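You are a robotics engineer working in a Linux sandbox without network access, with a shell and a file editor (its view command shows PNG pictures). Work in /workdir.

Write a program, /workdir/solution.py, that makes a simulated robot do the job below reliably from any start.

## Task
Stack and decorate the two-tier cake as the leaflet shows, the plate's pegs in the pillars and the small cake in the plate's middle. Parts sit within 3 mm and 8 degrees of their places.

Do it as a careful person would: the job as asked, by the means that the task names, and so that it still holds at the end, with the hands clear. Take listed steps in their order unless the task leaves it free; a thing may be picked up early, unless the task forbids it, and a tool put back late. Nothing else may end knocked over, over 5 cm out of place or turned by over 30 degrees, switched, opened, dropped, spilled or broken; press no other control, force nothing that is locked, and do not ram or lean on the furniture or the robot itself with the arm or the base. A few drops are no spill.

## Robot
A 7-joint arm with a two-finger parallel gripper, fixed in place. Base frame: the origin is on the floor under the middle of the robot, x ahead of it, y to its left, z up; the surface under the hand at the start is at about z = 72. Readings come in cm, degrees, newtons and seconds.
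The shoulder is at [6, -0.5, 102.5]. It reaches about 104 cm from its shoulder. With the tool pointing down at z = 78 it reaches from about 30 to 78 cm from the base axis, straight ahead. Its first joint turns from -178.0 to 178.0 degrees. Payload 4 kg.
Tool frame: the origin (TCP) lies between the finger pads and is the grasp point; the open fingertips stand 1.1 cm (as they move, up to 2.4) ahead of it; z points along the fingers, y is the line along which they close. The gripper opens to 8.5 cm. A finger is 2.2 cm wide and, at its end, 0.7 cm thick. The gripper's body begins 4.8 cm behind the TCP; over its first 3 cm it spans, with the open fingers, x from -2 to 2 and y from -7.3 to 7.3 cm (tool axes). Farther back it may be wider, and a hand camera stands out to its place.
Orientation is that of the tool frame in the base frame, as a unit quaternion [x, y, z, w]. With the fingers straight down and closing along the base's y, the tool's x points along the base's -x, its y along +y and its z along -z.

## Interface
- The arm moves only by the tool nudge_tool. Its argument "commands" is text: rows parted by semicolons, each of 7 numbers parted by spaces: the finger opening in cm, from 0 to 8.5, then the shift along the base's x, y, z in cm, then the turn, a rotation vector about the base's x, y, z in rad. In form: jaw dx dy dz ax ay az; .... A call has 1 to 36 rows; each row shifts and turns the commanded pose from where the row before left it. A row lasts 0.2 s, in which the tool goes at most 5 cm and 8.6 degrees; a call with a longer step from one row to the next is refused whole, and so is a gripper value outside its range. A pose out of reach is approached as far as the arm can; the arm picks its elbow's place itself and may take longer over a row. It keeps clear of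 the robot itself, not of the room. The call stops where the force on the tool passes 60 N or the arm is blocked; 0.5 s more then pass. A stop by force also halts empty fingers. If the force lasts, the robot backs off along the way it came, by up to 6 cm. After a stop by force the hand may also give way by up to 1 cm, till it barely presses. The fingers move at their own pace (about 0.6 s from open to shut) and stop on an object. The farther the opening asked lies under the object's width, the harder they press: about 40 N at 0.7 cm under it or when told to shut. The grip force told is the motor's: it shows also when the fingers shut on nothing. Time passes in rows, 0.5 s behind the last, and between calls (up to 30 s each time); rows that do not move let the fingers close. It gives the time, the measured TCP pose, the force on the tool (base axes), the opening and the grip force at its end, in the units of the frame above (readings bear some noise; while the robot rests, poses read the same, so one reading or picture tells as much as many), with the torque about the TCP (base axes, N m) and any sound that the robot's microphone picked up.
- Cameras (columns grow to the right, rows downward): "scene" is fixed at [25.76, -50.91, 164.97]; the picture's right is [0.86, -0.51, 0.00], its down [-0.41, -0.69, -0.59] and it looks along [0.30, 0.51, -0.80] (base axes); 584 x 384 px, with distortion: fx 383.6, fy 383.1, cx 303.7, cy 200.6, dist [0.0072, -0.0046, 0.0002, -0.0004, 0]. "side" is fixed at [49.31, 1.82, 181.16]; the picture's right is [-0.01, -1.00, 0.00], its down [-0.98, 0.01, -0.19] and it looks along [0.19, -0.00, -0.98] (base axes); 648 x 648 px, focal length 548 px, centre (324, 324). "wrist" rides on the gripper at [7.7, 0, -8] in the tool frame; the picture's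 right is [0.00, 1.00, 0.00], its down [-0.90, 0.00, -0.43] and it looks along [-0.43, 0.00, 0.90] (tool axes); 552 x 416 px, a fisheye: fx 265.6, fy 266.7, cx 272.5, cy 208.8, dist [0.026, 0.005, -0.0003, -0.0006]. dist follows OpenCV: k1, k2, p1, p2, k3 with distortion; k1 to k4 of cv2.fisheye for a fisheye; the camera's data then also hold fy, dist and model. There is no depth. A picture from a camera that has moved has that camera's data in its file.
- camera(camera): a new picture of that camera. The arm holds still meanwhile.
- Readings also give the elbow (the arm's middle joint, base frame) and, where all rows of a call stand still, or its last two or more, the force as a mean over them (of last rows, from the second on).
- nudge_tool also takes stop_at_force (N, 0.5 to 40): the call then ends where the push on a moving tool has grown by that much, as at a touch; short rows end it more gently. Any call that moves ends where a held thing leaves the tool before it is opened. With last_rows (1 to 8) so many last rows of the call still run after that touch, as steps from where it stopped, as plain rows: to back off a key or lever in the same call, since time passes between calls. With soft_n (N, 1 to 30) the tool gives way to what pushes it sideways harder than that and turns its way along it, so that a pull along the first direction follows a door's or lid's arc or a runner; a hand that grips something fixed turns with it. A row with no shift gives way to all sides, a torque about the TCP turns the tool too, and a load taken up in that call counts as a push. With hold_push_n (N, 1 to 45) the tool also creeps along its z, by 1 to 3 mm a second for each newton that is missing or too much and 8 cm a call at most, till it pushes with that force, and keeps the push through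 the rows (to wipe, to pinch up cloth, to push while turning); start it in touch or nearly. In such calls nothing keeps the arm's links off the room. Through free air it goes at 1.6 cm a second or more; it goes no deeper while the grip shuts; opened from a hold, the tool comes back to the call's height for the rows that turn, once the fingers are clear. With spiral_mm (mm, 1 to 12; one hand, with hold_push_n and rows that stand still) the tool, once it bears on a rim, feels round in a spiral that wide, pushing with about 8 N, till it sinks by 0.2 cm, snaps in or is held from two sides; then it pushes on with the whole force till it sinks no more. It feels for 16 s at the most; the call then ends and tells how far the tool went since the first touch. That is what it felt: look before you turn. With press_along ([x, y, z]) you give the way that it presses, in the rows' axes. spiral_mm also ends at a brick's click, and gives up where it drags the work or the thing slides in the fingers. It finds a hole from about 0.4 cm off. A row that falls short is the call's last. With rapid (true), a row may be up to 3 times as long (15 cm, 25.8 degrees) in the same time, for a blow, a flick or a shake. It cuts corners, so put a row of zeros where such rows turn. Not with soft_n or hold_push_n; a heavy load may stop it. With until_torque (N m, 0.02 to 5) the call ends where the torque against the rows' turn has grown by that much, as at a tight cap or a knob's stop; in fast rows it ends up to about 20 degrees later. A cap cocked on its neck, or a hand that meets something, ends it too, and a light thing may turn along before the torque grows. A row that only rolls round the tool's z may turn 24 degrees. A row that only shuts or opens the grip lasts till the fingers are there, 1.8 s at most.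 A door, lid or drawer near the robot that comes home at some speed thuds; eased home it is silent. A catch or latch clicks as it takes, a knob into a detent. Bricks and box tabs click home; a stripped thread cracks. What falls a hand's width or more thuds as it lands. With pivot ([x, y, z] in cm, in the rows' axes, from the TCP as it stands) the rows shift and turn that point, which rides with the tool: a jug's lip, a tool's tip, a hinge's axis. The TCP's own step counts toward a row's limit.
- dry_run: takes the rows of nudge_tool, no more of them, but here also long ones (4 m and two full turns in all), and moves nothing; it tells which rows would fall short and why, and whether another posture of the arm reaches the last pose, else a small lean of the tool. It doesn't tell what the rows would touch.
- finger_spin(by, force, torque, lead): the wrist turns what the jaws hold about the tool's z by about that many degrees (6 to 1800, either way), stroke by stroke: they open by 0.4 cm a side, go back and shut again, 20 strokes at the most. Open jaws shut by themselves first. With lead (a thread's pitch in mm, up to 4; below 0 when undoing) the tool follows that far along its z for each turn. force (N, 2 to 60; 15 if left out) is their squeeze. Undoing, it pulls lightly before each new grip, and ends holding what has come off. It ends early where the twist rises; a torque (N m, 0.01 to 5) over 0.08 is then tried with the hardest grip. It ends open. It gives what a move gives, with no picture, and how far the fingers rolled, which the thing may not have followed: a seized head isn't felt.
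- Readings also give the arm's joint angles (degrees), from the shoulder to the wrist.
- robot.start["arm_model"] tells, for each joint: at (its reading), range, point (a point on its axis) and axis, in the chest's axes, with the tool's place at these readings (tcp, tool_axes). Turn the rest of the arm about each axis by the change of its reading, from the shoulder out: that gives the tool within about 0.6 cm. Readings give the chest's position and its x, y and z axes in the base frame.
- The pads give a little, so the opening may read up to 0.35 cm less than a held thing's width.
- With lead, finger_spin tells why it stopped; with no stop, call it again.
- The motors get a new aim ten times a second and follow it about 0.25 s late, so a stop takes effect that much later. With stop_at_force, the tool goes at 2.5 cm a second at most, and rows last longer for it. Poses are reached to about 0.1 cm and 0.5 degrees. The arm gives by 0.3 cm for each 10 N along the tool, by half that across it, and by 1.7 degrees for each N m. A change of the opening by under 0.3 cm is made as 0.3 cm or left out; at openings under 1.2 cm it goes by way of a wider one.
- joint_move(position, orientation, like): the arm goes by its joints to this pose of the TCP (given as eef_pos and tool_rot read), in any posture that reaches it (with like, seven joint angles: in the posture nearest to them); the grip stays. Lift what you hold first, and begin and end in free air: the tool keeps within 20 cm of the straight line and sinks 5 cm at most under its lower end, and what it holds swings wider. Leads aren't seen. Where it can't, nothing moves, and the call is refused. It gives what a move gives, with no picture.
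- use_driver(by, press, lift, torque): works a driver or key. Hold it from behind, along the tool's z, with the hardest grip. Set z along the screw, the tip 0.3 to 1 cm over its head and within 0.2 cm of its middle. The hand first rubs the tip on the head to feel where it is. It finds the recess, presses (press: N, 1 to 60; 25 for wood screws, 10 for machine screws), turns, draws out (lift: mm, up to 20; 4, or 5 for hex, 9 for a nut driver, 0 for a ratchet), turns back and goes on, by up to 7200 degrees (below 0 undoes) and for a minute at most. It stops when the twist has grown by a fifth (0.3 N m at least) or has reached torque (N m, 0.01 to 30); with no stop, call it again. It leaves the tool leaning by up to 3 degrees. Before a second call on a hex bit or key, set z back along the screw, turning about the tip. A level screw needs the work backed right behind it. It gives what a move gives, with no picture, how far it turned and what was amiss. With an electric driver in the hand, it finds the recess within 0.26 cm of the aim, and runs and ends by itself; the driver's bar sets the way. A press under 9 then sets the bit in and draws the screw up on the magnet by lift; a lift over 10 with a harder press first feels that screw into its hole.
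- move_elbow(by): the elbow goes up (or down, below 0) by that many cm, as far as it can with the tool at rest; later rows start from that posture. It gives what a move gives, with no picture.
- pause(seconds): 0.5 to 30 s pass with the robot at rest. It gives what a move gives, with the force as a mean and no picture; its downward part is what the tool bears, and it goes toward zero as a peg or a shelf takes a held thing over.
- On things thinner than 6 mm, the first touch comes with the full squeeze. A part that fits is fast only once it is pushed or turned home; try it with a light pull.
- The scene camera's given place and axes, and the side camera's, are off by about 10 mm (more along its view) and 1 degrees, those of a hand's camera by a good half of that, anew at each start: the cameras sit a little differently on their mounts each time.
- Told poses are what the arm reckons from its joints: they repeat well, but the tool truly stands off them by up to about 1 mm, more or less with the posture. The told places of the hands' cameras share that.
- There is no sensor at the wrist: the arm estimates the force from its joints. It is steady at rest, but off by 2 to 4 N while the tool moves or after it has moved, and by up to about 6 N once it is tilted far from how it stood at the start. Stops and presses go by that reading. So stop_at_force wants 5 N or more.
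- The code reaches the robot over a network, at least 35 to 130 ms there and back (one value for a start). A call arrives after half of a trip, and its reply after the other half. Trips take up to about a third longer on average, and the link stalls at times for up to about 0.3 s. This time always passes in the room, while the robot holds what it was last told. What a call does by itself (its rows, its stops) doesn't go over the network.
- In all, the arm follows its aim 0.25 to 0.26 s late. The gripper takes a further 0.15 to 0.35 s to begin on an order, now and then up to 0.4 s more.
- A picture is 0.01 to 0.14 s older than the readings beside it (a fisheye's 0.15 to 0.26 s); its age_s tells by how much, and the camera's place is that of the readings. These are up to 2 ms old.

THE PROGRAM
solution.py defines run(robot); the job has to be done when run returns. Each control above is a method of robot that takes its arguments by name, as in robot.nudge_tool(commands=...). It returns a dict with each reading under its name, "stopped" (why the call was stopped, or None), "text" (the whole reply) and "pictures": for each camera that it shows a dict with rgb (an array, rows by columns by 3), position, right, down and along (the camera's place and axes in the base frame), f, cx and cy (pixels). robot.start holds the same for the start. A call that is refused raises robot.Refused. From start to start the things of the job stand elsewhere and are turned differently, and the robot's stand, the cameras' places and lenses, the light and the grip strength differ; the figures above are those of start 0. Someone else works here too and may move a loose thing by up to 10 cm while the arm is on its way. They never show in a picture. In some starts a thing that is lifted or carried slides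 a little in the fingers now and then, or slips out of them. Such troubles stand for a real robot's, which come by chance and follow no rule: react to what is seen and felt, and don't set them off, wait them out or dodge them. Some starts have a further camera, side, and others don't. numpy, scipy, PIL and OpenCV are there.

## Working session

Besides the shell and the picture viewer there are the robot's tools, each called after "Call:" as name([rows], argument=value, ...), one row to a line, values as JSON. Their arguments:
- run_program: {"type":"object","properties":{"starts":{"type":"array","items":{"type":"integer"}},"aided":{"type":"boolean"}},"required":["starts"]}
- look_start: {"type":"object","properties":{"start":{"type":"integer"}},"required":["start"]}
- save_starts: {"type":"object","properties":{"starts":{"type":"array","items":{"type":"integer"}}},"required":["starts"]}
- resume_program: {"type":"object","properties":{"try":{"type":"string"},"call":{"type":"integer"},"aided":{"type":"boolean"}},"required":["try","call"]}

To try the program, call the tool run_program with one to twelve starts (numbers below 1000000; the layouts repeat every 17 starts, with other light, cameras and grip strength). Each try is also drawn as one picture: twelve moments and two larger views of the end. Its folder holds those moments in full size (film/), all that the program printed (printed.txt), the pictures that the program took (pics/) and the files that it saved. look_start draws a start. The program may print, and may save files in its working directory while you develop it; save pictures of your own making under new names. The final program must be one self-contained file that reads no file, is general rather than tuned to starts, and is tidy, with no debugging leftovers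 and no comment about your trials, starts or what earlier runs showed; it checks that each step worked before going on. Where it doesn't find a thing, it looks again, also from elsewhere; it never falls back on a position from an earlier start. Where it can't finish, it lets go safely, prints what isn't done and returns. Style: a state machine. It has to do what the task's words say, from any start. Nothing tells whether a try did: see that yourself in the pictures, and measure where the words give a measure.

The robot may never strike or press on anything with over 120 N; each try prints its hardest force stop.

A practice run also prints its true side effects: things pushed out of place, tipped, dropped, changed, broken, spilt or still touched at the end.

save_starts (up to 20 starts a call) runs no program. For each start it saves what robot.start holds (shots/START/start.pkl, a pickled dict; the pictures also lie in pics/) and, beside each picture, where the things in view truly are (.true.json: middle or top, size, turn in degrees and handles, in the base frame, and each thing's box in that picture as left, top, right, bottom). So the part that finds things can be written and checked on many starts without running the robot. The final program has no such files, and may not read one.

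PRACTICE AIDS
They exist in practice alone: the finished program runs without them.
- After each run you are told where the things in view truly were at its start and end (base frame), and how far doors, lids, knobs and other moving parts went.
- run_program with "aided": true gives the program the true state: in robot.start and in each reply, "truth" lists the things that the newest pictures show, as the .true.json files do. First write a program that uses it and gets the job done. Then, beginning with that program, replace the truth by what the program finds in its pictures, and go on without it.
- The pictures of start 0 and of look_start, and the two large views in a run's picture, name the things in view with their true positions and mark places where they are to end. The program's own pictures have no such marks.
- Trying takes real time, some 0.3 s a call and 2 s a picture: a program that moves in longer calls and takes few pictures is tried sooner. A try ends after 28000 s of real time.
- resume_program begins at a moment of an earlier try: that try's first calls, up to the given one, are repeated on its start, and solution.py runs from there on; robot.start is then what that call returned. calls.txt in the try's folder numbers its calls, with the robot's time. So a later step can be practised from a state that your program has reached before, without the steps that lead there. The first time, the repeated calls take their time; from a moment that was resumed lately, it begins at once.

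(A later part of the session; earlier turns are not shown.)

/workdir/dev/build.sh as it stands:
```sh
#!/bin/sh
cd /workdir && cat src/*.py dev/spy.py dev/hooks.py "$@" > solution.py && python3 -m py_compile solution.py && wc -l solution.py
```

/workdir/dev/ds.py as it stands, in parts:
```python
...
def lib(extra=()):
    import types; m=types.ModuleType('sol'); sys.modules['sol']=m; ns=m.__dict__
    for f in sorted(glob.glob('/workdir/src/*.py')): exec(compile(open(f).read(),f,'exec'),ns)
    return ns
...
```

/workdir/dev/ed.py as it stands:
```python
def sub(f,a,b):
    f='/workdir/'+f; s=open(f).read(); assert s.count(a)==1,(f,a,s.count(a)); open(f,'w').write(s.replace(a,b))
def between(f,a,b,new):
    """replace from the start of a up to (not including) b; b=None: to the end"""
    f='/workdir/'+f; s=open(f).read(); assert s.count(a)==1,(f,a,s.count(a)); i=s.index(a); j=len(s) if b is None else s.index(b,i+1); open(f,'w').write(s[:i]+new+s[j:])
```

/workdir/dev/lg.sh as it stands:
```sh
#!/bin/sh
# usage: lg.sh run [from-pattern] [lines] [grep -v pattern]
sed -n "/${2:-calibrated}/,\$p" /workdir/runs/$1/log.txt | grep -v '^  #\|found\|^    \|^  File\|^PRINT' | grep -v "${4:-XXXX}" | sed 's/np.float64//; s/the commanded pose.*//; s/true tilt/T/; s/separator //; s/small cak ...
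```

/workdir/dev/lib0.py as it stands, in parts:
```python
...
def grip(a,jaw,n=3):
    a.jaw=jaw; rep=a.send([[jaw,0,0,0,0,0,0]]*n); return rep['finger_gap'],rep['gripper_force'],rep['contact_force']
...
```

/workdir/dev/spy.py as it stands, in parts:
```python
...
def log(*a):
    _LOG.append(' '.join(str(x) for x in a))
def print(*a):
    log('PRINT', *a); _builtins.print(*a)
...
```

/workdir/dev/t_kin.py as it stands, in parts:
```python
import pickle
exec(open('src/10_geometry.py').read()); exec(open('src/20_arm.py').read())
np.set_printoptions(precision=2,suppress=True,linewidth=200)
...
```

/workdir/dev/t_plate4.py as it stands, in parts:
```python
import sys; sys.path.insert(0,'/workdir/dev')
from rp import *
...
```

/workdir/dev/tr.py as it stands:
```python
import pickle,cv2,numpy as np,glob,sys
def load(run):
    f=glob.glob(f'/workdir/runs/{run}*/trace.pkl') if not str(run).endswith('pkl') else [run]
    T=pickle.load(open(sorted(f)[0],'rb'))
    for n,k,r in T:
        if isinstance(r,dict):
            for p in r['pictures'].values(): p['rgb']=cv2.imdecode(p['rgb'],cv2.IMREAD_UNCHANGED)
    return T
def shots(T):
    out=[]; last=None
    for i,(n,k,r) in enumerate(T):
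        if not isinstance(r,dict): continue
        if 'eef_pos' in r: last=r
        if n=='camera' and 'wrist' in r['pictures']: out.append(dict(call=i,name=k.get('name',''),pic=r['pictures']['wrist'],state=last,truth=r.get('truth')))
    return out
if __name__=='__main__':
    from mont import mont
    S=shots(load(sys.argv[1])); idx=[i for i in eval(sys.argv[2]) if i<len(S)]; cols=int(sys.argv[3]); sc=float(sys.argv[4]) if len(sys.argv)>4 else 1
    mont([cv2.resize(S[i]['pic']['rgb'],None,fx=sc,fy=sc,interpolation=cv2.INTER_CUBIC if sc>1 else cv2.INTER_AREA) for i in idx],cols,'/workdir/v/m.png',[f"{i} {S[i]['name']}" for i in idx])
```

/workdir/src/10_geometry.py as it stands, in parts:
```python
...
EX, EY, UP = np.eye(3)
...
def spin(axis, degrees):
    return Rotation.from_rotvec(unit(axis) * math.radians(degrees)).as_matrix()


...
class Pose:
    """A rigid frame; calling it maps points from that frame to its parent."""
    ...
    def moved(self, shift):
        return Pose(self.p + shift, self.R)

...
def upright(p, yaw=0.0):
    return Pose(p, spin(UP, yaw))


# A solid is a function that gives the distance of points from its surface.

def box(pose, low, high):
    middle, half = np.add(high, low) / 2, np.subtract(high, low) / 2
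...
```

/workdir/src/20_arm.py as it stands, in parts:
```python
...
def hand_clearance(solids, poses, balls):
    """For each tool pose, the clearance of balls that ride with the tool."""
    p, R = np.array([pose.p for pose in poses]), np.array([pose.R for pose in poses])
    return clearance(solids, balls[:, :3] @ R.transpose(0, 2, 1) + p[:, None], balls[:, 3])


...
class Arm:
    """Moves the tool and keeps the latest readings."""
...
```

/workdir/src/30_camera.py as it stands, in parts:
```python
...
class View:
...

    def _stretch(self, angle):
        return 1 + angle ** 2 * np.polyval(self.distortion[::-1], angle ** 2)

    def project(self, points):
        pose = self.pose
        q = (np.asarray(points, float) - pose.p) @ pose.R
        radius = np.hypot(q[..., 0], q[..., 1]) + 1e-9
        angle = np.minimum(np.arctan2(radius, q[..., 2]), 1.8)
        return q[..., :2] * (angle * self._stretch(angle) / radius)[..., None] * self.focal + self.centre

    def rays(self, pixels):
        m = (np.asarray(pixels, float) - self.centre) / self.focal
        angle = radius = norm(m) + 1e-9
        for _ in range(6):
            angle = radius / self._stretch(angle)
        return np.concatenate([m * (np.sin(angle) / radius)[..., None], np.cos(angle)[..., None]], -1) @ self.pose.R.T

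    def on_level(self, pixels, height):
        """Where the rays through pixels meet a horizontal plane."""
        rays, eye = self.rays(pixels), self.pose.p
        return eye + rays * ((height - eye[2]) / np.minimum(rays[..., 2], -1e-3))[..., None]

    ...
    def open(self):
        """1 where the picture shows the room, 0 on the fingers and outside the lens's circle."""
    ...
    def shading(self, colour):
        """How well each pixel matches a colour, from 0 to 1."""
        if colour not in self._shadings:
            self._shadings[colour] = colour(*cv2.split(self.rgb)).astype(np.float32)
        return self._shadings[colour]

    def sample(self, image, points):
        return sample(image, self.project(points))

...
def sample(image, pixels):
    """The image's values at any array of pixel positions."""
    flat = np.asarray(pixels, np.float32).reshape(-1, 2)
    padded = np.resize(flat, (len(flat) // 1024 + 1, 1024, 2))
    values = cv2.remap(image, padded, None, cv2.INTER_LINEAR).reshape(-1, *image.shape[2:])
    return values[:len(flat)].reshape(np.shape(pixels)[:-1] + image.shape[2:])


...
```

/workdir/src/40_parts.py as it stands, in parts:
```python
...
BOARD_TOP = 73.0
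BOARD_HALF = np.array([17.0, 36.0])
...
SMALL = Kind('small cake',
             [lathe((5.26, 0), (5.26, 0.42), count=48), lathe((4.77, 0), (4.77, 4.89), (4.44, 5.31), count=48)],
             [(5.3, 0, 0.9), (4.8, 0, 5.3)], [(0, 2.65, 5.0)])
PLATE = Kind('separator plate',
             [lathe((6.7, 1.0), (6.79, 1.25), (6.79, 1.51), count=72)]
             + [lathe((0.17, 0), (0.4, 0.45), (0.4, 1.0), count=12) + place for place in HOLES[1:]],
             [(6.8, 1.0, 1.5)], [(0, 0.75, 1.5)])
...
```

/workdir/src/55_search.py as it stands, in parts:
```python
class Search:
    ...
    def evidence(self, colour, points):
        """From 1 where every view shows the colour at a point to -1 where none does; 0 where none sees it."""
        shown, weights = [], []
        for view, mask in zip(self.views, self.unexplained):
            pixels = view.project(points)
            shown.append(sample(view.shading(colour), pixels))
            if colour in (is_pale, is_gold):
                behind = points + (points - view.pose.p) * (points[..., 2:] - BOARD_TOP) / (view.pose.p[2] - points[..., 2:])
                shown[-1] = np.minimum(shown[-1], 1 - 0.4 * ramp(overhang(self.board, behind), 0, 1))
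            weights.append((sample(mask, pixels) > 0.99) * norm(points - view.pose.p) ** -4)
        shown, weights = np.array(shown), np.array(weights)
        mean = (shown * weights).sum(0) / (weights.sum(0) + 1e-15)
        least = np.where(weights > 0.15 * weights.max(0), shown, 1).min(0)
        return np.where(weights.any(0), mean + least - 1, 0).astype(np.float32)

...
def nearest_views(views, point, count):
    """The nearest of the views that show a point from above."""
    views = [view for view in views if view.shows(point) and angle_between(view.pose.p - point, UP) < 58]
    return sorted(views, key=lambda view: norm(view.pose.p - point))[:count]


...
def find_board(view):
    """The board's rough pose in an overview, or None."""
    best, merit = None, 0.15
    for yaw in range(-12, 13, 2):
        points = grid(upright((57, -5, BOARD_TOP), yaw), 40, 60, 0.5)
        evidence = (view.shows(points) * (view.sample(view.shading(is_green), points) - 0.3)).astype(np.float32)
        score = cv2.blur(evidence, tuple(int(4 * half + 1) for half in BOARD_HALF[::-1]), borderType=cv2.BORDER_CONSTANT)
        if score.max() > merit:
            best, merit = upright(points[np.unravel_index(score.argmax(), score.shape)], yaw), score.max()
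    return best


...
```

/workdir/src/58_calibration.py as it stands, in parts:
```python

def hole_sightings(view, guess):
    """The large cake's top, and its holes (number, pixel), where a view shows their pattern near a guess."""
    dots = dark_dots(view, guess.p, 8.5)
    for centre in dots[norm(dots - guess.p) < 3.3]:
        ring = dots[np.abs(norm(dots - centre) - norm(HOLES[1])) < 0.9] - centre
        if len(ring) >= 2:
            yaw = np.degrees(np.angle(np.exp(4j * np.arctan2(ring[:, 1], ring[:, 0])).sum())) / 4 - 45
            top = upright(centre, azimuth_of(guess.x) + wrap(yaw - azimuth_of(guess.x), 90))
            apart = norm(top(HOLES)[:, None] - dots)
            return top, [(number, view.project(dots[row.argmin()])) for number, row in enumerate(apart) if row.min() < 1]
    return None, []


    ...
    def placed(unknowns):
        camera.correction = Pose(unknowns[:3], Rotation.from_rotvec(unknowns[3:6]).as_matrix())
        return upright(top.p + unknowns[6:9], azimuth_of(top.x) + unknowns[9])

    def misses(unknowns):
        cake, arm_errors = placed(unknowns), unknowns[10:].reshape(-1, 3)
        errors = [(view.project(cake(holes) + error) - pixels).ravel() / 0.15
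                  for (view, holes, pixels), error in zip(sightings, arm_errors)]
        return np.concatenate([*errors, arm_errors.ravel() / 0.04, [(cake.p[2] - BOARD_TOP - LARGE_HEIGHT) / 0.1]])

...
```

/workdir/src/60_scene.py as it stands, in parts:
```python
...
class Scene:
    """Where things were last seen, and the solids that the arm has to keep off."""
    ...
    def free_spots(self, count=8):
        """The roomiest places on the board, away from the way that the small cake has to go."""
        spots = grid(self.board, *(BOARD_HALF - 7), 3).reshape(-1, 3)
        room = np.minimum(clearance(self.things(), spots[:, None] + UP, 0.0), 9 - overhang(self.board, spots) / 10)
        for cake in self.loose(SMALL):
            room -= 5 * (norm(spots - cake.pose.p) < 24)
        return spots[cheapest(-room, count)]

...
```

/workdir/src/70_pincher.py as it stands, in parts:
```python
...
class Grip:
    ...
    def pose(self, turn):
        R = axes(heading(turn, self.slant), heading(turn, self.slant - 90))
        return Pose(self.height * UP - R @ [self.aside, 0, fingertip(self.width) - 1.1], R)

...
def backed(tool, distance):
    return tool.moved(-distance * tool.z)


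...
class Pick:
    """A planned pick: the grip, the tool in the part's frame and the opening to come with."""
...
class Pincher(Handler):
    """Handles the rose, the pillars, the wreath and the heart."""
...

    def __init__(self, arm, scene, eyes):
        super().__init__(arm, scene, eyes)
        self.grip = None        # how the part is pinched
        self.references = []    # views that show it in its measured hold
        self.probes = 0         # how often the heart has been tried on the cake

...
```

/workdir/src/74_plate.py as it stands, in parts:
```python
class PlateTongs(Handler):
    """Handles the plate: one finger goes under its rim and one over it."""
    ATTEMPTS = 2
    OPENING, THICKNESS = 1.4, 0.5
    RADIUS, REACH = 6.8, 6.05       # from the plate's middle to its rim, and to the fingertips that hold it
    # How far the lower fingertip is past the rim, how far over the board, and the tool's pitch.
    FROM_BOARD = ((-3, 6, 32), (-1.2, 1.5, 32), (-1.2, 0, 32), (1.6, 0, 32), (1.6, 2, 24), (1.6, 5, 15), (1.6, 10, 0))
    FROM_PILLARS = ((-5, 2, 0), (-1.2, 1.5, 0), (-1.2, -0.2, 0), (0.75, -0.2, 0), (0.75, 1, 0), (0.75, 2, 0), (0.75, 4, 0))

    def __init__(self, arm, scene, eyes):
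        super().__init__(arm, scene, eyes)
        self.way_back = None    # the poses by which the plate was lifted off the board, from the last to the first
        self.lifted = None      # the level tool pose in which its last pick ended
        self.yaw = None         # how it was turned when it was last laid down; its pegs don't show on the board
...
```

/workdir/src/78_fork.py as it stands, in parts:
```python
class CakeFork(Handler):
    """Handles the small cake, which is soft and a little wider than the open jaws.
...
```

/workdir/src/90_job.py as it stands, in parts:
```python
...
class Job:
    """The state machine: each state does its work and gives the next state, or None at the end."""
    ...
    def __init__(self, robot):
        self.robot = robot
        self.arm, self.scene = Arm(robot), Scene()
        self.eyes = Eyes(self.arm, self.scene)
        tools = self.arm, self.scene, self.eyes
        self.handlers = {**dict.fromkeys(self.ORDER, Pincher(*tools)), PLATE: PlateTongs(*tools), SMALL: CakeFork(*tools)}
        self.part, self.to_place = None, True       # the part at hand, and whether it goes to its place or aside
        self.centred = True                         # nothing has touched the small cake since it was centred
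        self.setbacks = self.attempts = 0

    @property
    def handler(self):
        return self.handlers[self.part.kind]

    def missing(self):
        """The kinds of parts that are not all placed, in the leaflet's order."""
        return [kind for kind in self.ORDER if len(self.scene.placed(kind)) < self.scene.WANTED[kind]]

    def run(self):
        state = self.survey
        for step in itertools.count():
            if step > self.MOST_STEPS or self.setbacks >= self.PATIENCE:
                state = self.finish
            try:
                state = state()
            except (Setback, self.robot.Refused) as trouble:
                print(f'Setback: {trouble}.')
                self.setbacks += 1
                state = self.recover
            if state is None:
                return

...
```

Call:
resume_program(try="042_start52", call=232, aided=true)

```text
start 52: the program ran to its end; ended at 983 s after 439 calls; force stops 0; side effects: none; picture: runs/043_start52/film.png
truly, at the start (base frame, cm): large iced cake middle [51.5, -5.3, 76.8], turned -92.0 degrees; cake pillar middle [59.1, 10.1, 74.1], turned 160.0 degrees; cake pillar middle [60.4, 19.4, 74.1], turned -151.0 degrees; cake pillar middle [56.8, 26.9, 74.1], turned 176.0 degrees; cake pillar middle [54.4, -21.0, 74.1], turned -43.0 degrees; sugar rose middle [45.2, -21.1, 75.3], turned 22.0 degrees; separator plate middle [43.4, 15.4, 73.7], turned -165.0 degrees; small iced cake middle [39.9, -37.9, 75.6], turned 95.0 degrees; sugar wreath middle [58.4, -35.8, 73.6], turned -177.0 degrees; heart topper middle [59.9, -23.0, 73.7], turned 75.0 degrees; green prep board middle [53.0, -5.3, 73.6], turned -92.0 degrees; two-tier cake leaflet middle [88.7, 8.2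, 100.6], turned -92.0 degrees
truly, at the end (base frame, cm): large iced cake middle [51.5, -5.3, 76.8], turned -92.0 degrees; cake pillar middle [54.8, -8.7, 82.7], turned 110.0 degrees; cake pillar middle [48.0, -8.6, 82.7], turned 100.0 degrees; cake pillar middle [55.0, -2.0, 82.7], turned 21.0 degrees; cake pillar middle [48.2, -1.8, 82.7], turned 14.0 degrees; sugar rose middle [51.5, -5.3, 81.0], turned 44.0 degrees; separator plate middle [51.5, -5.2, 86.4], turned 178.0 degrees; small iced cake middle [39.9, -37.9, 75.6], turned 95.0 degrees; sugar wreath middle [58.4, -35.8, 73.6], turned -177.0 degrees; heart topper middle [59.9, -23.0, 73.7], turned 75.0 degrees; green prep board middle [53.0, -5.3, 73.6], turned -92.0 degrees; two-tier cake leaflet middle [88.7, 8.2, 100.6], turned -92.0 degrees
truly, parts that move: pasta roller crank turns from 0 (shut) to 360 (open) degrees: -0 at the start, -0 to -0 on the way, -0 at the end; pasta roller front roll turns from 0 (shut) to 360 (open) degrees: 0 at the start, 0 to 0 on the way, 0 at the end; pasta roller back roll turns from 0 (shut) to 360 (open) degrees: -0 at the start, -0 to -0 on the way, -0 at the end
Setback: the pillar is not seen in its place.
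Setback: the large cake is not where it was.
Setback: fault.
Setback: the plate has slid in the fingers.
Not done: small cake, wreath, heart.
```

```bash
cd /workdir && sh dev/lg.sh 043_start52 "FAULT pillar" 120 "plan\|choose\|fit pillar\|creep\|pinch\|hold pillar\|drift" | cut -c1-150
```

```text
FAULT pillar lost
SETBACK the pillar is not seen in its place
== recover pillar [47.98 -8.6 82.74] call 52 pic 6
== survey pillar [47.98 -8.6 82.74] call 53 pic 6
fit large cake pics [9, 8, 6, 7] shares [0.95 0.98 0.55 0.46] moved [-0. -0.01 0.07] turn 0.0 at [51.47 -5.31 76.95] tilt 0 err [-0.03 -0.01 0.15] T 0
fit large cake pics [14, 15, 17, 16] shares [0.86 0.97 0.53 0.51] moved [-0.03 0.03 0.09] turn 0.0 at [51.44 -5.27 76.97] tilt 0 err [-0.06 0.03 0.17]
== search pillar [47.98 -8.6 82.74] call 105 pic 18
dots pic 18 z 86.7 [-]
dots pic 19 z 86.7 [-]
dots pic 18 z 86.7 [[0.11, 0.04]]
dots pic 19 z 86.7 [[0.14, -0.03]]
on tower pillar at [48.1 -8.6 82.74] tilt 0 err [0.1 0. 0.04] T 0 yaw 100.0
== take pillar [54.32 -21.06 74.21] call 113 pic 20
fit heart pics [20, 21] shares [0.96 0.98] moved [0.01 -0.03 -0.04] turn 4.5 at [59.87 -23.05 73.75] tilt 96 err [-0.03 -0.05 0.05] T 96 yaw 75.0
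== measure pillar [54.36 -21.04 74.15] call 136 pic 23
== put pillar [54.36 -21.04 74.15] call 140 pic 24
FAULT tower misplaced
dots pic 24 z 80.7 [-]
fit large cake pics [24] shares [0.21] moved [0. -0.05 0.06] turn 0.0 at [53.48 -6.85 76.94] tilt 0 err [1.98 -1.55 0.14] T 0 yaw -92.0
dots pic 25 z 80.7 [-]
fit large cake pics [25] shares [0.05] moved [-0. -0. -0.02] turn 0.0 at [53.47 -6.81 76.87] tilt 0 err [1.97 -1.51 0.07] T 0 yaw -92.0
fit large cake pics [27, 26] shares [0.09 0.06] moved [-0.27 0.52 0.03] turn 0.0 at [53.2 -6.28 76.91] tilt 0 err [1.7 -0.98 0.11] T 0 yaw -92.0
tower at [51.54 -5.27 76.88] tilt 0 err [0.04 0.03 0.08] T 0 yaw -92.0 my yaw -1.8075005666334412
SETBACK the large cake is not where it was
== recover pillar [54.36 -21.04 74.15] call 163 pic 28
== measure pillar [54.36 -21.04 74.15] call 165 pic 28
== put pillar [54.36 -21.04 74.15] call 169 pic 29
dots pic 29 z 80.7 [-]
fit large cake pics [29] shares [0.73] moved [0. -0.02 0.03] turn 0.0 at [51.54 -5.29 76.91] tilt 0 err [0.04 0.01 0.11] T 0 yaw -92.0
in hand at [48.24 -1.75 82.76] tilt 0 err [0.04 0.05 -0.04] T 0 yaw 16.0 seat [48.25 -1.77 78.74]
== release pillar [48.25 -1.77 82.74] call 185 pic 31
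== check pillar [48.25 -1.77 82.74] call 189 pic 31
dots pic 31 z 86.7 [[0.04, -0.16]]
dots pic 32 z 86.7 [[-0.0, -0.17]]
== take plate [43.36 15.34 73.79] call 200 pic 33
fit plate pics [33, 34] shares [1. 0.99] moved [0.02 -0.01 -0.02] turn 0.3 at [43.38 15.33 73.77] tilt 0 err [-0.02 -0.07 0.07] T 0 yaw -165.0
fit plate pics [33, 34, 35] shares [0.95 0.97 0.75] moved [0. -0.05 0.06] turn 1.0 at [43.39 15.28 73.81] tilt 1 err [-0.01 -0.12 0.11] T 0 yaw -165.0
hold plate [0. -0.5 8.49] z [0. 1. 0.] x [0.87 0. 0.5] at [43.39 15.36 70.81] tilt 32 err [-0.01 -0.04 -2.89] T 0 yaw -165.0 my yaw 4.0
== measure plate [43.38 15.32 73.75] call 225 pic 36
glide 330 1.35 [48.67 24.68 91.32] z [0.33 -0.55 -0.77] x [0.86 0.5 0.] q [53. 42. 1. 86. 38. 74. -39.]
disc 36 4 at [51.41 20.2 84.65] tilt 49 err [0.01 -0.1 0.05] T 49 yaw -159.0 [0.08 0.23 -0.]
fit plate pics [36] shares [0.93] moved [0.02 0.02 0.] turn 0.6 at [51.44 20.21 84.66] tilt 49 err [0.04 -0.09 0.06] T 49 yaw -159.0
hold plate [0.11 -0.27 8.49] z [-0. 1. -0.02] x [0.97 0.01 0.24] at [51.44 20.21 84.66] tilt 49 err [0.04 -0.09 0.06] T 49 yaw -159.0 my yaw 21.1
== put plate [43.38 15.32 73.75] call 241 pic 37
FAULT plate released beside its place
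glide 0 0.19 [49.65 2.9 89.9] z [0.21 -0.98 -0.02] x [0.98 0.21 -0.] q [53. 67. 18. 93. 53. 88. -64.]
SETBACK fault
== recover plate [43.38 15.32 73.75] call 261 pic 37
== survey plate [43.38 15.32 73.75] call 262 pic 37
fit large cake pics [40, 39, 37, 38] shares [0.55 0.77 0.36 0.41] moved [-0.03 -0.04 0.16] turn 0.1 at [51.51 -5.31 77.05] tilt 0 err [0.01 -0.01 0.25
fit large cake pics [46, 45, 43, 44] shares [0.58 0.77 0.34 0.48] moved [-0.06 -0.01 0.11] turn 0.0 at [51.48 -5.28 76.99] tilt 0 err [-0.02 0.02 0.19
== search plate [43.38 15.32 73.75] call 313 pic 49
on tower plate at [52.73 -3.86 86.49] tilt 1 err [0.03 -0.06 0.09] T 0 yaw 178.0
== take plate [52.73 -3.86 86.49] call 321 pic 51
fit plate pics [51, 52] shares [0.74 0.72] moved [0. 0.01 -0.03] turn 0.4 at [52.73 -3.85 86.47] tilt 1 err [0.03 -0.05 0.07] T 0 yaw 178.0
NOT flat at [52.73 -3.85 86.47] tilt 1 err [0.03 -0.05 0.07] T 0 yaw 178.0
fit plate pics [51, 52, 53] shares [0.72 0.7 0.89] moved [0.02 -0.03 0.03] turn 0.7 at [52.75 -3.88 86.49] tilt 0 err [0.05 -0.08 0.09] T 0 yaw 178.0
NOT flat at [52.75 -3.88 86.49] tilt 0 err [0.05 -0.08 0.09] T 0 yaw 178.0
hold plate [0. -0.5 8.49] z [0. 1. 0.] x [0.94 0. 0.34] at [52.82 -3.9 86.48] tilt 0 err [0.12 -0.1 0.08] T 0 yaw 178.0 my yaw -0.1
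== measure plate [52.75 -3.88 86.49] call 347 pic 54
glide 330 1.62 [51.23 24.71 91.34] z [0.22 -0.6 -0.77] x [0.94 0.34 -0.] q [42. 48. -13. 73. 42. 87. -46.]
disc 54 4 at [52.97 19.95 84.54] tilt 51 err [0.07 -0.05 0.04] T 51 yaw -175.0 [0.01 0. 0.]
fit plate pics [54] shares [0.94] moved [0.01 0.01 0.] turn 0.1 at [52.98 19.96 84.54] tilt 51 err [0.08 -0.04 0.04] T 51 yaw -175.0
hold plate [0.01 -0.5 8.49] z [-0. 1. 0.01] x [0.37 0.01 -0.93] at [52.98 19.96 84.54] tilt 51 err [0.08 -0.04 0.04] T 51 yaw -175.0 my yaw 77.2
== put plate [52.75 -3.88 86.49] call 363 pic 55
glide 1 0.21 [48.72 2.87 89.85] z [0.34 -0.94 0.01] x [0.94 0.34 -0.] q [47. 65. 4. 102. 64. 94. -76.]
fit large cake pics [55] shares [0.66] moved [-0.08 -0.05 0.05] turn 0.2 at [51.46 -5.33 76.93] tilt 0 err [-0.04 -0.03 0.13] T 0 yaw -92.0
disc 55 0 [] []
SETBACK the plate has slid in the fingers
== recover plate [52.75 -3.88 86.49] call 379 pic 56
== measure plate [52.75 -3.88 86.49] call 381 pic 56
glide 330 1.69 [51.29 24.81 91.37] z [0.21 -0.6 -0.77] x [0.94 0.34 -0.] q [41. 48. -14. 72. 43. 88. -46.]
disc 56 3 at [52.97 20.07 84.46] tilt 51 err [0.07 -0.13 0.06] T 52 yaw -174.0 [-0.03 -0.06 0.02]
fit plate pics [56] shares [0.9] moved [-0.02 0.03 -0.08] turn 1.0 at [52.95 20.11 84.37] tilt 52 err [0.05 -0.09 -0.03] T 52 yaw -174.0
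hold plate [-0.02 -0.64 8.55] z [-0. 1. 0.03] x [0.37 0.03 -0.93] at [52.95 20.11 84.37] tilt 52 err [0.05 -0.09 -0.03] T 52 yaw -174.0 my yaw 76.9
== put plate [52.75 -3.88 86.49] call 397 pic 57
glide 1 0.2 [48.8 3.13 89.94] z [0.34 -0.94 0.02] x [0.94 0.34 0.] q [48. 66. 4. 101. 64. 94. -76.]
fit large cake pics [57] shares [0.66] moved [-0.09 -0.06 0.06] turn 0.2 at [51.45 -5.33 76.94] tilt 0 err [-0.05 -0.03 0.14] T 0 yaw -92.0
disc 57 1 at [51.62 -4.98 89.49] tilt 0 err [0.02 -0.18 0.09] T 1 yaw 177.0 [-0.06 -0. 0.02]
disc 58 2 at [51.61 -5.36 86.59] tilt 0 err [0.11 -0.16 0.09] T 0 yaw 177.0 [0.01 0.03 0.01]
== release plate [51.61 -5.33 86.49] call 420 pic 59
== check plate [51.61 -5.33 86.49] call 424 pic 59
fit plate pics [59, 60] shares [0.78 0.9] moved [-0.08 0.08 0.] turn 0.9 at [51.53 -5.25 86.49] tilt 1 err [0.03 -0.05 0.09] T 0 yaw 178.0
== finish plate [51.53 -5.25 86.49] call 435 pic 61
u 25.298096019000003 calls 440 pics 62
```

```bash
cd /workdir && for r in runs/039_* runs/04*; do grep -h -A4 "== put sep" $r/log.txt >/dev/null; sh dev/lg.sh $(basename $r) "== put sep" 400 | grep -A4 "== put plate" | grep "^disc" | sed "s/^/$(basename $r) /" | sed 's/at .* err/err/' | cut -c1-110; done | head -60; python3 dev/tr.py 043_start52 "[55,57]" 2 1.0
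```

```text
039_start0 disc 67 err [0.04 0.23 0.08] T 1 yaw 177.0 [0.02 -0.16 0.01]
039_start0 disc 68 err [0.03 0.32 0.05] T 0 yaw 177.0 [-0.04 -0.05 0.]
039_start12 disc 87 err [0.09 0.05 0.08] T 1 yaw 176.0 [0.03 -0.09 0.01]
039_start12 disc 88 err [0.08 0.06 -0.] T 1 yaw 176.0 [0.01 -0.12 0.01]
039_start13 disc 60 err [0.02 0.19 0.12] T 1 yaw -29.0 [-0.02 -0.06 0.]
039_start13 disc 61 err [-0.07 0.17 0.09] T 0 yaw -29.0 [-0.04 -0.01 0.]
039_start15 disc 94 err [0.07 0.12 0.17] T 1 yaw 180.0 [-0.01 0.09 -0.]
039_start15 disc 95 err [0.01 0.14 0.07] T 0 yaw 180.0 [-0.04 0.05 0.02]
039_start16 disc 60 err [-0.06 0.27 -0.14] T 2 yaw 89.0 [0.02 0. 0.01]
039_start16 disc 61 err [-0.07 0.27 -0.07] T 2 yaw 89.0 [0.03 0.03 0.01]
039_start9 disc 128 err [0.26 -1.03 0.15] T 0 yaw 87.0 [-0.06 -0.02 0.]
039_start9 disc 129 err [0.26 -1.04 0.11] T 1 yaw 87.0 [-0.1 0.07 0.]
039_start9 disc 131 err [0.22 -0.98 0.11] T 1 yaw 87.0 [0.01 0.07 0.]
039_start9 disc 132 err [0.23 -1.01 0.13] T 0 yaw 87.0 [0.03 0.14 0.]
040_start12 disc 88 err [0. -0.02 0.09] T 1 yaw 176.0 [-0.03 0.02 0.01]
040_start12 disc 89 err [0.07 -0.06 0.06] T 1 yaw 176.0 [0.01 -0.05 0.01]
040_start34 disc 70 err [-0.18 -0. 0.47] T 4 yaw 177.0 [0.07 0.03 0.02]
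040_start34 disc 71 err [-0.11 0.02 0.17] T 0 yaw 177.0 [0.03 -0.05 0.01]
040_start39 disc 67 err [-0.03 0.03 0.53] T 4 yaw 175.0 [-0. 0.07 0.]
040_start39 disc 68 err [-0.03 0.14 0.22] T 2 yaw 176.0 [0.02 0.16 -0.01]
040_start41 disc 67 err [-0.03 0.08 0.19] T 1 yaw -91.0 [-0.01 0.01 0.01]
040_start41 disc 68 err [0.04 0.06 0.69] T 1 yaw -91.0 [0.03 0.57 0.03]
040_start47 disc 57 None None
040_start47 disc 59 err [-0.38 -0.21 1.15] T 10 yaw -27.0 [-0.08 -0.03 -0.]
040_start47 disc 60 None None
040_start9 disc 69 err [-0. -0.08 0.21] T 1 yaw 90.0 [-0.1 0.03 0.02]
040_start9 disc 70 err [0.06 -0.09 0.11] T 0 yaw 90.0 [-0.07 -0. 0.01]
041_start47 disc 12 1 err [0.06 -0.01 0.09] T 1 yaw -30.0 [-0. -0.05 0.01]
041_start47 disc 13 1 err [0.07 -0.02 0.19] T 1 yaw -30.0 [-0.02 0.05 0.]
042_start51 disc 70 1 err [-0.11 -0.06 0.04] T 1 yaw 177.0 [-0.08 -0.1 0.01]
042_start51 disc 71 2 err [-0.05 -0.11 0.02] T 0 yaw 177.0 [-0.05 -0.03 0.]
042_start52 disc 57 1 err [-0.01 -0.11 0.12] T 1 yaw 177.0 [-0.01 -0.09 0.01]
042_start52 disc 58 3 err [0.1 -0.14 0.1] T 0 yaw 177.0 [0. 0. 0.]
042_start53 disc 76 1 err [0.12 -0.22 0.55] T 3 yaw 92.0 [-0.12 0.13 -0.]
042_start53 disc 77 3 err [0.18 -0.03 0.15] T 1 yaw 92.0 [0.04 0.06 0.]
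042_start54 disc 57 1 err [0.02 -0.03 0.07] T 1 yaw -88.0 [0.12 -0.11 0.01]
042_start54 disc 58 2 err [0.05 0.01 0.05] T 0 yaw -88.0 [0.04 -0.02 -0.]
042_start55 disc 65 1 err [0.14 -0.04 0.09] T 1 yaw 94.0 [0.01 -0.02 0.]
042_start55 disc 66 3 err [0.14 -0.08 0.04] T 0 yaw 94.0 [-0.02 -0.01 0.]
042_start56 disc 71 0 [] []
042_start56 disc 73 1 err [-0.04 -0.03 0.4] T 3 yaw 174.0 [-0.1 -0.01 0.02]
042_start56 disc 74 2 err [0.01 -0.02 0.05] T 0 yaw 173.0 [0.08 0.02 0.01]
042_start57 disc 64 1 err [0.17 -0.17 0.19] T 1 yaw 179.0 [0.02 -0.08 0.02]
042_start57 disc 65 2 err [0.26 -0.09 0.13] T 0 yaw 179.0 [0.05 -0.04 0.02]
042_start58 disc 67 1 err [0.11 0.18 0.07] T 1 yaw -90.0 [0.06 -0.09 0.01]
042_start58 disc 68 3 err [0.12 0.17 -0.03] T 0 yaw -90.0 [0.05 -0.1 0.]
043_start52 disc 55 0 [] []
043_start52 disc 57 1 err [0.02 -0.18 0.09] T 1 yaw 177.0 [-0.06 -0. 0.02]
```

View /workdir/v/m.png

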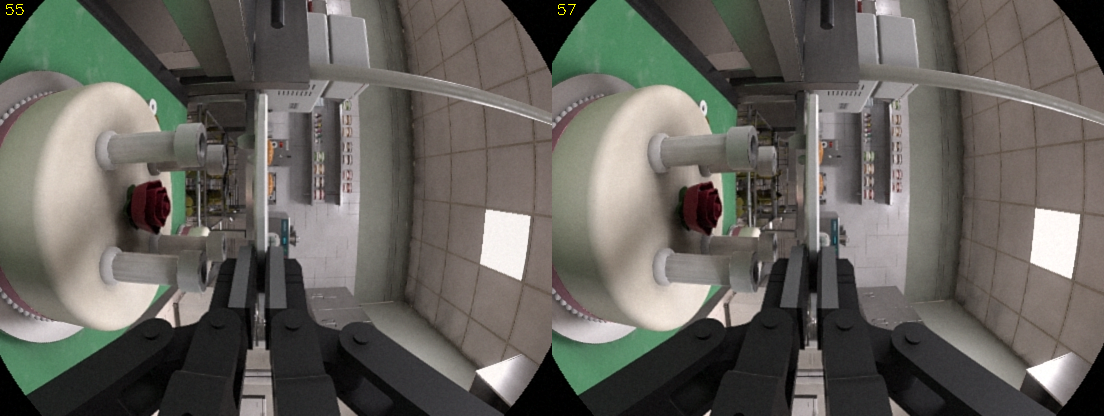

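```bash
cd /workdir && awk 'length>120{print FILENAME":"FNR": "$0}' src/*.py | sed 's/src\///'; cat src/*.py > /tmp/all.py; python3 - <<'E'
import ast,re,collections
s=open('/tmp/all.py').read(); t=ast.parse(s)
words=collections.Counter(re.findall(r'\w+',s))
for n in ast.walk(t):
    if isinstance(n,(ast.FunctionDef,ast.ClassDef)):
        if words[n.name]<2 and not n.name.startswith('__'): print('unused def',n.name)
    if isinstance(n,ast.FunctionDef):
        st={x.id for x in ast.walk(n) if isinstance(x,ast.Name) and isinstance(x.ctx,ast.Store)}|{a.arg for a in n.args.args}
        ld={x.id for x in ast.walk(n) if isinstance(x,ast.Name) and isinstance(x.ctx,ast.Load)}
        for v in st-ld-{'_','self'}: print('unused local',n.name,v)
    if isinstance(n,ast.Name) and isinstance(n.ctx,ast.Store) and n.id.isupper() and words[n.id]<2: print('unused const',n.id)
    if isinstance(n,ast.Attribute) and isinstance(n.ctx,ast.Store) and words[n.attr]<2: print('unused attr',n.attr)
E
```

```text
20_arm.py:247:         clear = hand_clearance(solids, [pose for track in tracks for pose in track], balls).reshape(len(tracks), -1).min(1)
50_sight.py:76:     confirmed = np.split((np.abs(misses(change)) < 1.5) & (clarity > 0.4), np.cumsum([len(entry[1]) for entry in found]))
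55_search.py:23:                 behind = points + (points - view.pose.p) * (points[..., 2:] - BOARD_TOP) / (view.pose.p[2] - points[..., 2:])
55_search.py:85:             shown = [view.sample(view.shading(kind.colour), probes).mean() for view in nearest_views(self.views, probes[0], 3)]
55_search.py:145:         score = cv2.blur(evidence, tuple(int(4 * half + 1) for half in BOARD_HALF[::-1]), borderType=cv2.BORDER_CONSTANT)
58_calibration.py:12:             return top, [(number, view.project(dots[row.argmin()])) for number, row in enumerate(apart) if row.min() < 1]
70_pincher.py:92:             picks += [Pick(grip, upright((0, 0, 0), turn) * pose, grip.width + slack, grip.cost + placing + 0.4 * (slack < 1))
70_pincher.py:112:         tracks = [[backed(tool, self.APPROACH), backed(tool, 2), backed(tool, 1), tool, tool.moved(4 * UP)] for tool in tools]
70_pincher.py:253:             seats = [upright(spot, yaw) * rest for spot in scene.free_spots() for yaw in range(0, 360, 30) for rest in rests]
74_plate.py:10:     FROM_PILLARS = ((-5, 2, 0), (-1.2, 1.5, 0), (-1.2, -0.2, 0), (0.75, -0.2, 0), (0.75, 1, 0), (0.75, 2, 0), (0.75, 4, 0))
90_job.py:16:         self.handlers = {**dict.fromkeys(self.ORDER, Pincher(*tools)), PLATE: PlateTongs(*tools), SMALL: CakeFork(*tools)}
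unused def on_level
unused local blank mask
unused local blockers part
unused local take to_place
unused local take to_place
```

```bash
cd /workdir && cat > /tmp/e3.py <<'E'
import sys,re,glob; sys.path.insert(0,'/workdir/dev')
from ed import *
for f in glob.glob('/workdir/src/*.py'):
    s=open(f).read(); n=s.replace('upright((0, 0, 0), ','yawed(')
    if n!=s: open(f,'w').write(n)
sub('src/10_geometry.py','''    return Pose(p, spin(UP, yaw))
''','''    return Pose(p, spin(UP, yaw))


def yawed(yaw):
    return Pose(R=spin(UP, yaw))
''')
sub('src/20_arm.py','''        clear = hand_clearance(solids, [pose for track in tracks for pose in track], balls).reshape(len(tracks), -1).min(1)
''','''        poses = [pose for track in tracks for pose in track]
        clear = hand_clearance(solids, poses, balls).reshape(len(tracks), -1).min(1)
''')
between('src/30_camera.py','''    def on_level(self''','''    @property
    def open''','')
between('src/30_camera.py','''    def rays(self''','''    @property
    def open''','')
sub('src/30_camera.py','''    def _stretch(self, angle):
        return 1 + angle ** 2 * np.polyval(self.distortion[::-1], angle ** 2)

''','')
sub('src/30_camera.py','''        return q[..., :2] * (angle * self._stretch(angle) / radius)[..., None] * self.focal + self.centre
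''','''        angle = angle * (1 + angle ** 2 * np.polyval(self.distortion[::-1], angle ** 2))
        return q[..., :2] * (angle / radius)[..., None] * self.focal + self.centre
''')
sub('src/50_sight.py','''    confirmed = np.split((np.abs(misses(change)) < 1.5) & (clarity > 0.4), np.cumsum([len(entry[1]) for entry in found]))
    return placed(change), np.array([hits.mean() if len(hits) > 8 else 0.0 for hits in confirmed[:-1]])
''','''    confirmed = (np.abs(misses(change)) < 1.5) & (clarity > 0.4)
    by_view = np.split(confirmed, np.cumsum([len(entry[1]) for entry in found])[:-1])
    return placed(change), np.array([hits.mean() if len(hits) > 8 else 0.0 for hits in by_view])
''')
f='src/55_search.py'
sub(f,'''            if colour in (is_pale, is_gold):
                behind = points + (points - view.pose.p) * (points[..., 2:] - BOARD_TOP) / (view.pose.p[2] - points[..., 2:])
''','''            if colour in (is_pale, is_gold):        # the steel table beside the board looks like these
                sights = points - view.pose.p
                behind = points + sights * (BOARD_TOP - points[..., 2:]) / sights[..., 2:]
''')
sub(f,'''            shown = [view.sample(view.shading(kind.colour), probes).mean() for view in nearest_views(self.views, probes[0], 3)]
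''','''            shown = [view.sample(view.shading(kind.colour), probes).mean()
                     for view in nearest_views(self.views, probes[0], 3)]
''')
sub(f,'''    best, merit = None, 0.15
''','''    best, merit, size = None, 0.15, tuple(int(4 * half + 1) for half in BOARD_HALF[::-1])
''')
sub(f,'''tuple(int(4 * half + 1) for half in BOARD_HALF[::-1]), borderType''','''size, borderType''')
sub('src/58_calibration.py','''            return top, [(number, view.project(dots[row.argmin()])) for number, row in enumerate(apart) if row.min() < 1]
''','''            return top, [(hole, view.project(dots[row.argmin()])) for hole, row in enumerate(apart) if row.min() < 1]
''')
f='src/70_pincher.py'
sub(f,'''        tracks = [[backed(tool, self.APPROACH), backed(tool, 2), backed(tool, 1), tool, tool.moved(4 * UP)] for tool in tools]
''','''        tracks = [[backed(tool, back) for back in (self.APPROACH, 2, 1, 0)] + [tool.moved(4 * UP)] for tool in tools]
''')
sub(f,'''            seats = [upright(spot, yaw) * rest for spot in scene.free_spots() for yaw in range(0, 360, 30) for rest in rests]
''','''            seats = [upright(spot, yaw) * rest
                     for spot in scene.free_spots() for yaw in range(0, 360, 30) for rest in rests]
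''')
f='src/74_plate.py'
between(f,'''    # How far the lower fingertip is past the rim''','''    def __init__''','''    # The steps of a pick: over the rim, beside it, low, under it, and three of lifting. Each tells how far the
    # lower fingertip is past the rim, how far above its working height, and the tool's pitch.
    FROM_BOARD = ((-3, 6, 32), (-1.2, 1.5, 32), (-1.2, 0, 32), (1.6, 0, 32),
                  (1.6, 2, 24), (1.6, 5, 15), (1.6, 10, 0))
    FROM_PILLARS = ((-5, 2, 0), (-1.2, 1.5, 0), (-1.2, -0.2, 0), (0.75, -0.2, 0),
                    (0.75, 1, 0), (0.75, 2, 0), (0.75, 4, 0))

''')
f='src/90_job.py'
sub(f,'''        self.robot = robot
        self.arm, self.scene = Arm(robot), Scene()
''','''        self.troubles = (Setback, robot.Refused, ValueError, cv2.error)     # the last two: a fit is left without data
        self.arm, self.scene = Arm(robot), Scene()
''')
sub(f,'''        self.handlers = {**dict.fromkeys(self.ORDER, Pincher(*tools)), PLATE: PlateTongs(*tools), SMALL: CakeFork(*tools)}
''','''        self.handlers = dict.fromkeys(self.ORDER, Pincher(*tools))
        self.handlers.update({PLATE: PlateTongs(*tools), SMALL: CakeFork(*tools)})
''')
s=open('/workdir/'+f).read().replace('except (Setback, self.robot.Refused) as trouble:','except self.troubles as trouble:'); open('/workdir/'+f,'w').write(s)
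E
grep -n "rays(\|on_level" src/*.py dev/*.py | cut -c1-100 | head; python3 /tmp/e3.py; awk 'length>120{print FILENAME":"FNR": "$0}' src/*.py; sh dev/build.sh; cat src/*.py | grep -n -B3 "^# -----" | grep -v "^--" | awk -F'[-:]' '{printf "%s|", (length($0)<6? "_" : "x")}'; echo; for f in src/*.py; do head -2 $f | tr '\n' '~' | cut -c1-30; done
```

```text
src/30_camera.py:33:    def rays(self, pixels):
src/30_camera.py:40:    def on_level(self, pixels, height):
src/30_camera.py:42:        rays, eye = self.rays(pixels), self.pose.p
2470 solution.py
x|_|_|x|x|_|_|x|x|x|_|x|x|x|_|x|x|x|_|x|x|_|_|x|x|_|_|x|x|_|_|x|
"""Stack and decorate the two-
~# ---------------------------
~# ---------------------------
~# ---------------------------
~# ---------------------------
~class Search:~
~~
~~
~~
~~
~~
~~
~~
```

```bash
cd /workdir && cat > /tmp/e4.py <<'E'
import sys,re,glob; sys.path.insert(0,'/workdir/dev')
from ed import *
for f in sorted(glob.glob('/workdir/src/*.py'))[1:]:
    s=open(f).read(); open(f,'w').write('\n\n'+s.lstrip('\n'))
sub('src/55_search.py','class Search:','# ---------------------------------------------------------------------- finding parts\n\nclass Search:')
sub('src/58_calibration.py','def hole_sightings','# ---------------------------------------------------------------------- holes as landmarks\n\ndef hole_sightings')
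sub('src/70_pincher.py',"""            picks += [Pick(grip, yawed(turn) * pose, grip.width + slack, grip.cost + placing + 0.4 * (slack < 1))
""","""            picks += [Pick(grip, yawed(turn) * pose, grip.width + slack, grip.cost + placing + 0.4 * (slack < 1))
""")
E
python3 /tmp/e4.py; awk 'length>120{print FILENAME":"FNR}' src/*.py
cat >> dev/hooks.py <<'E'
_recover = Job.recover
def _recover2(self):
    import sys as _s
    return _recover(self)
_print0 = print
def print(*a):
    import sys as _s
    if _s.exc_info()[0] not in (None, Setback): log('@ SETBACK EXC', _traceback.format_exc().replace('\n', ' | ')[-600:])
    _print0(*a)
E
sh dev/build.sh
```

```text
2488 solution.py
```

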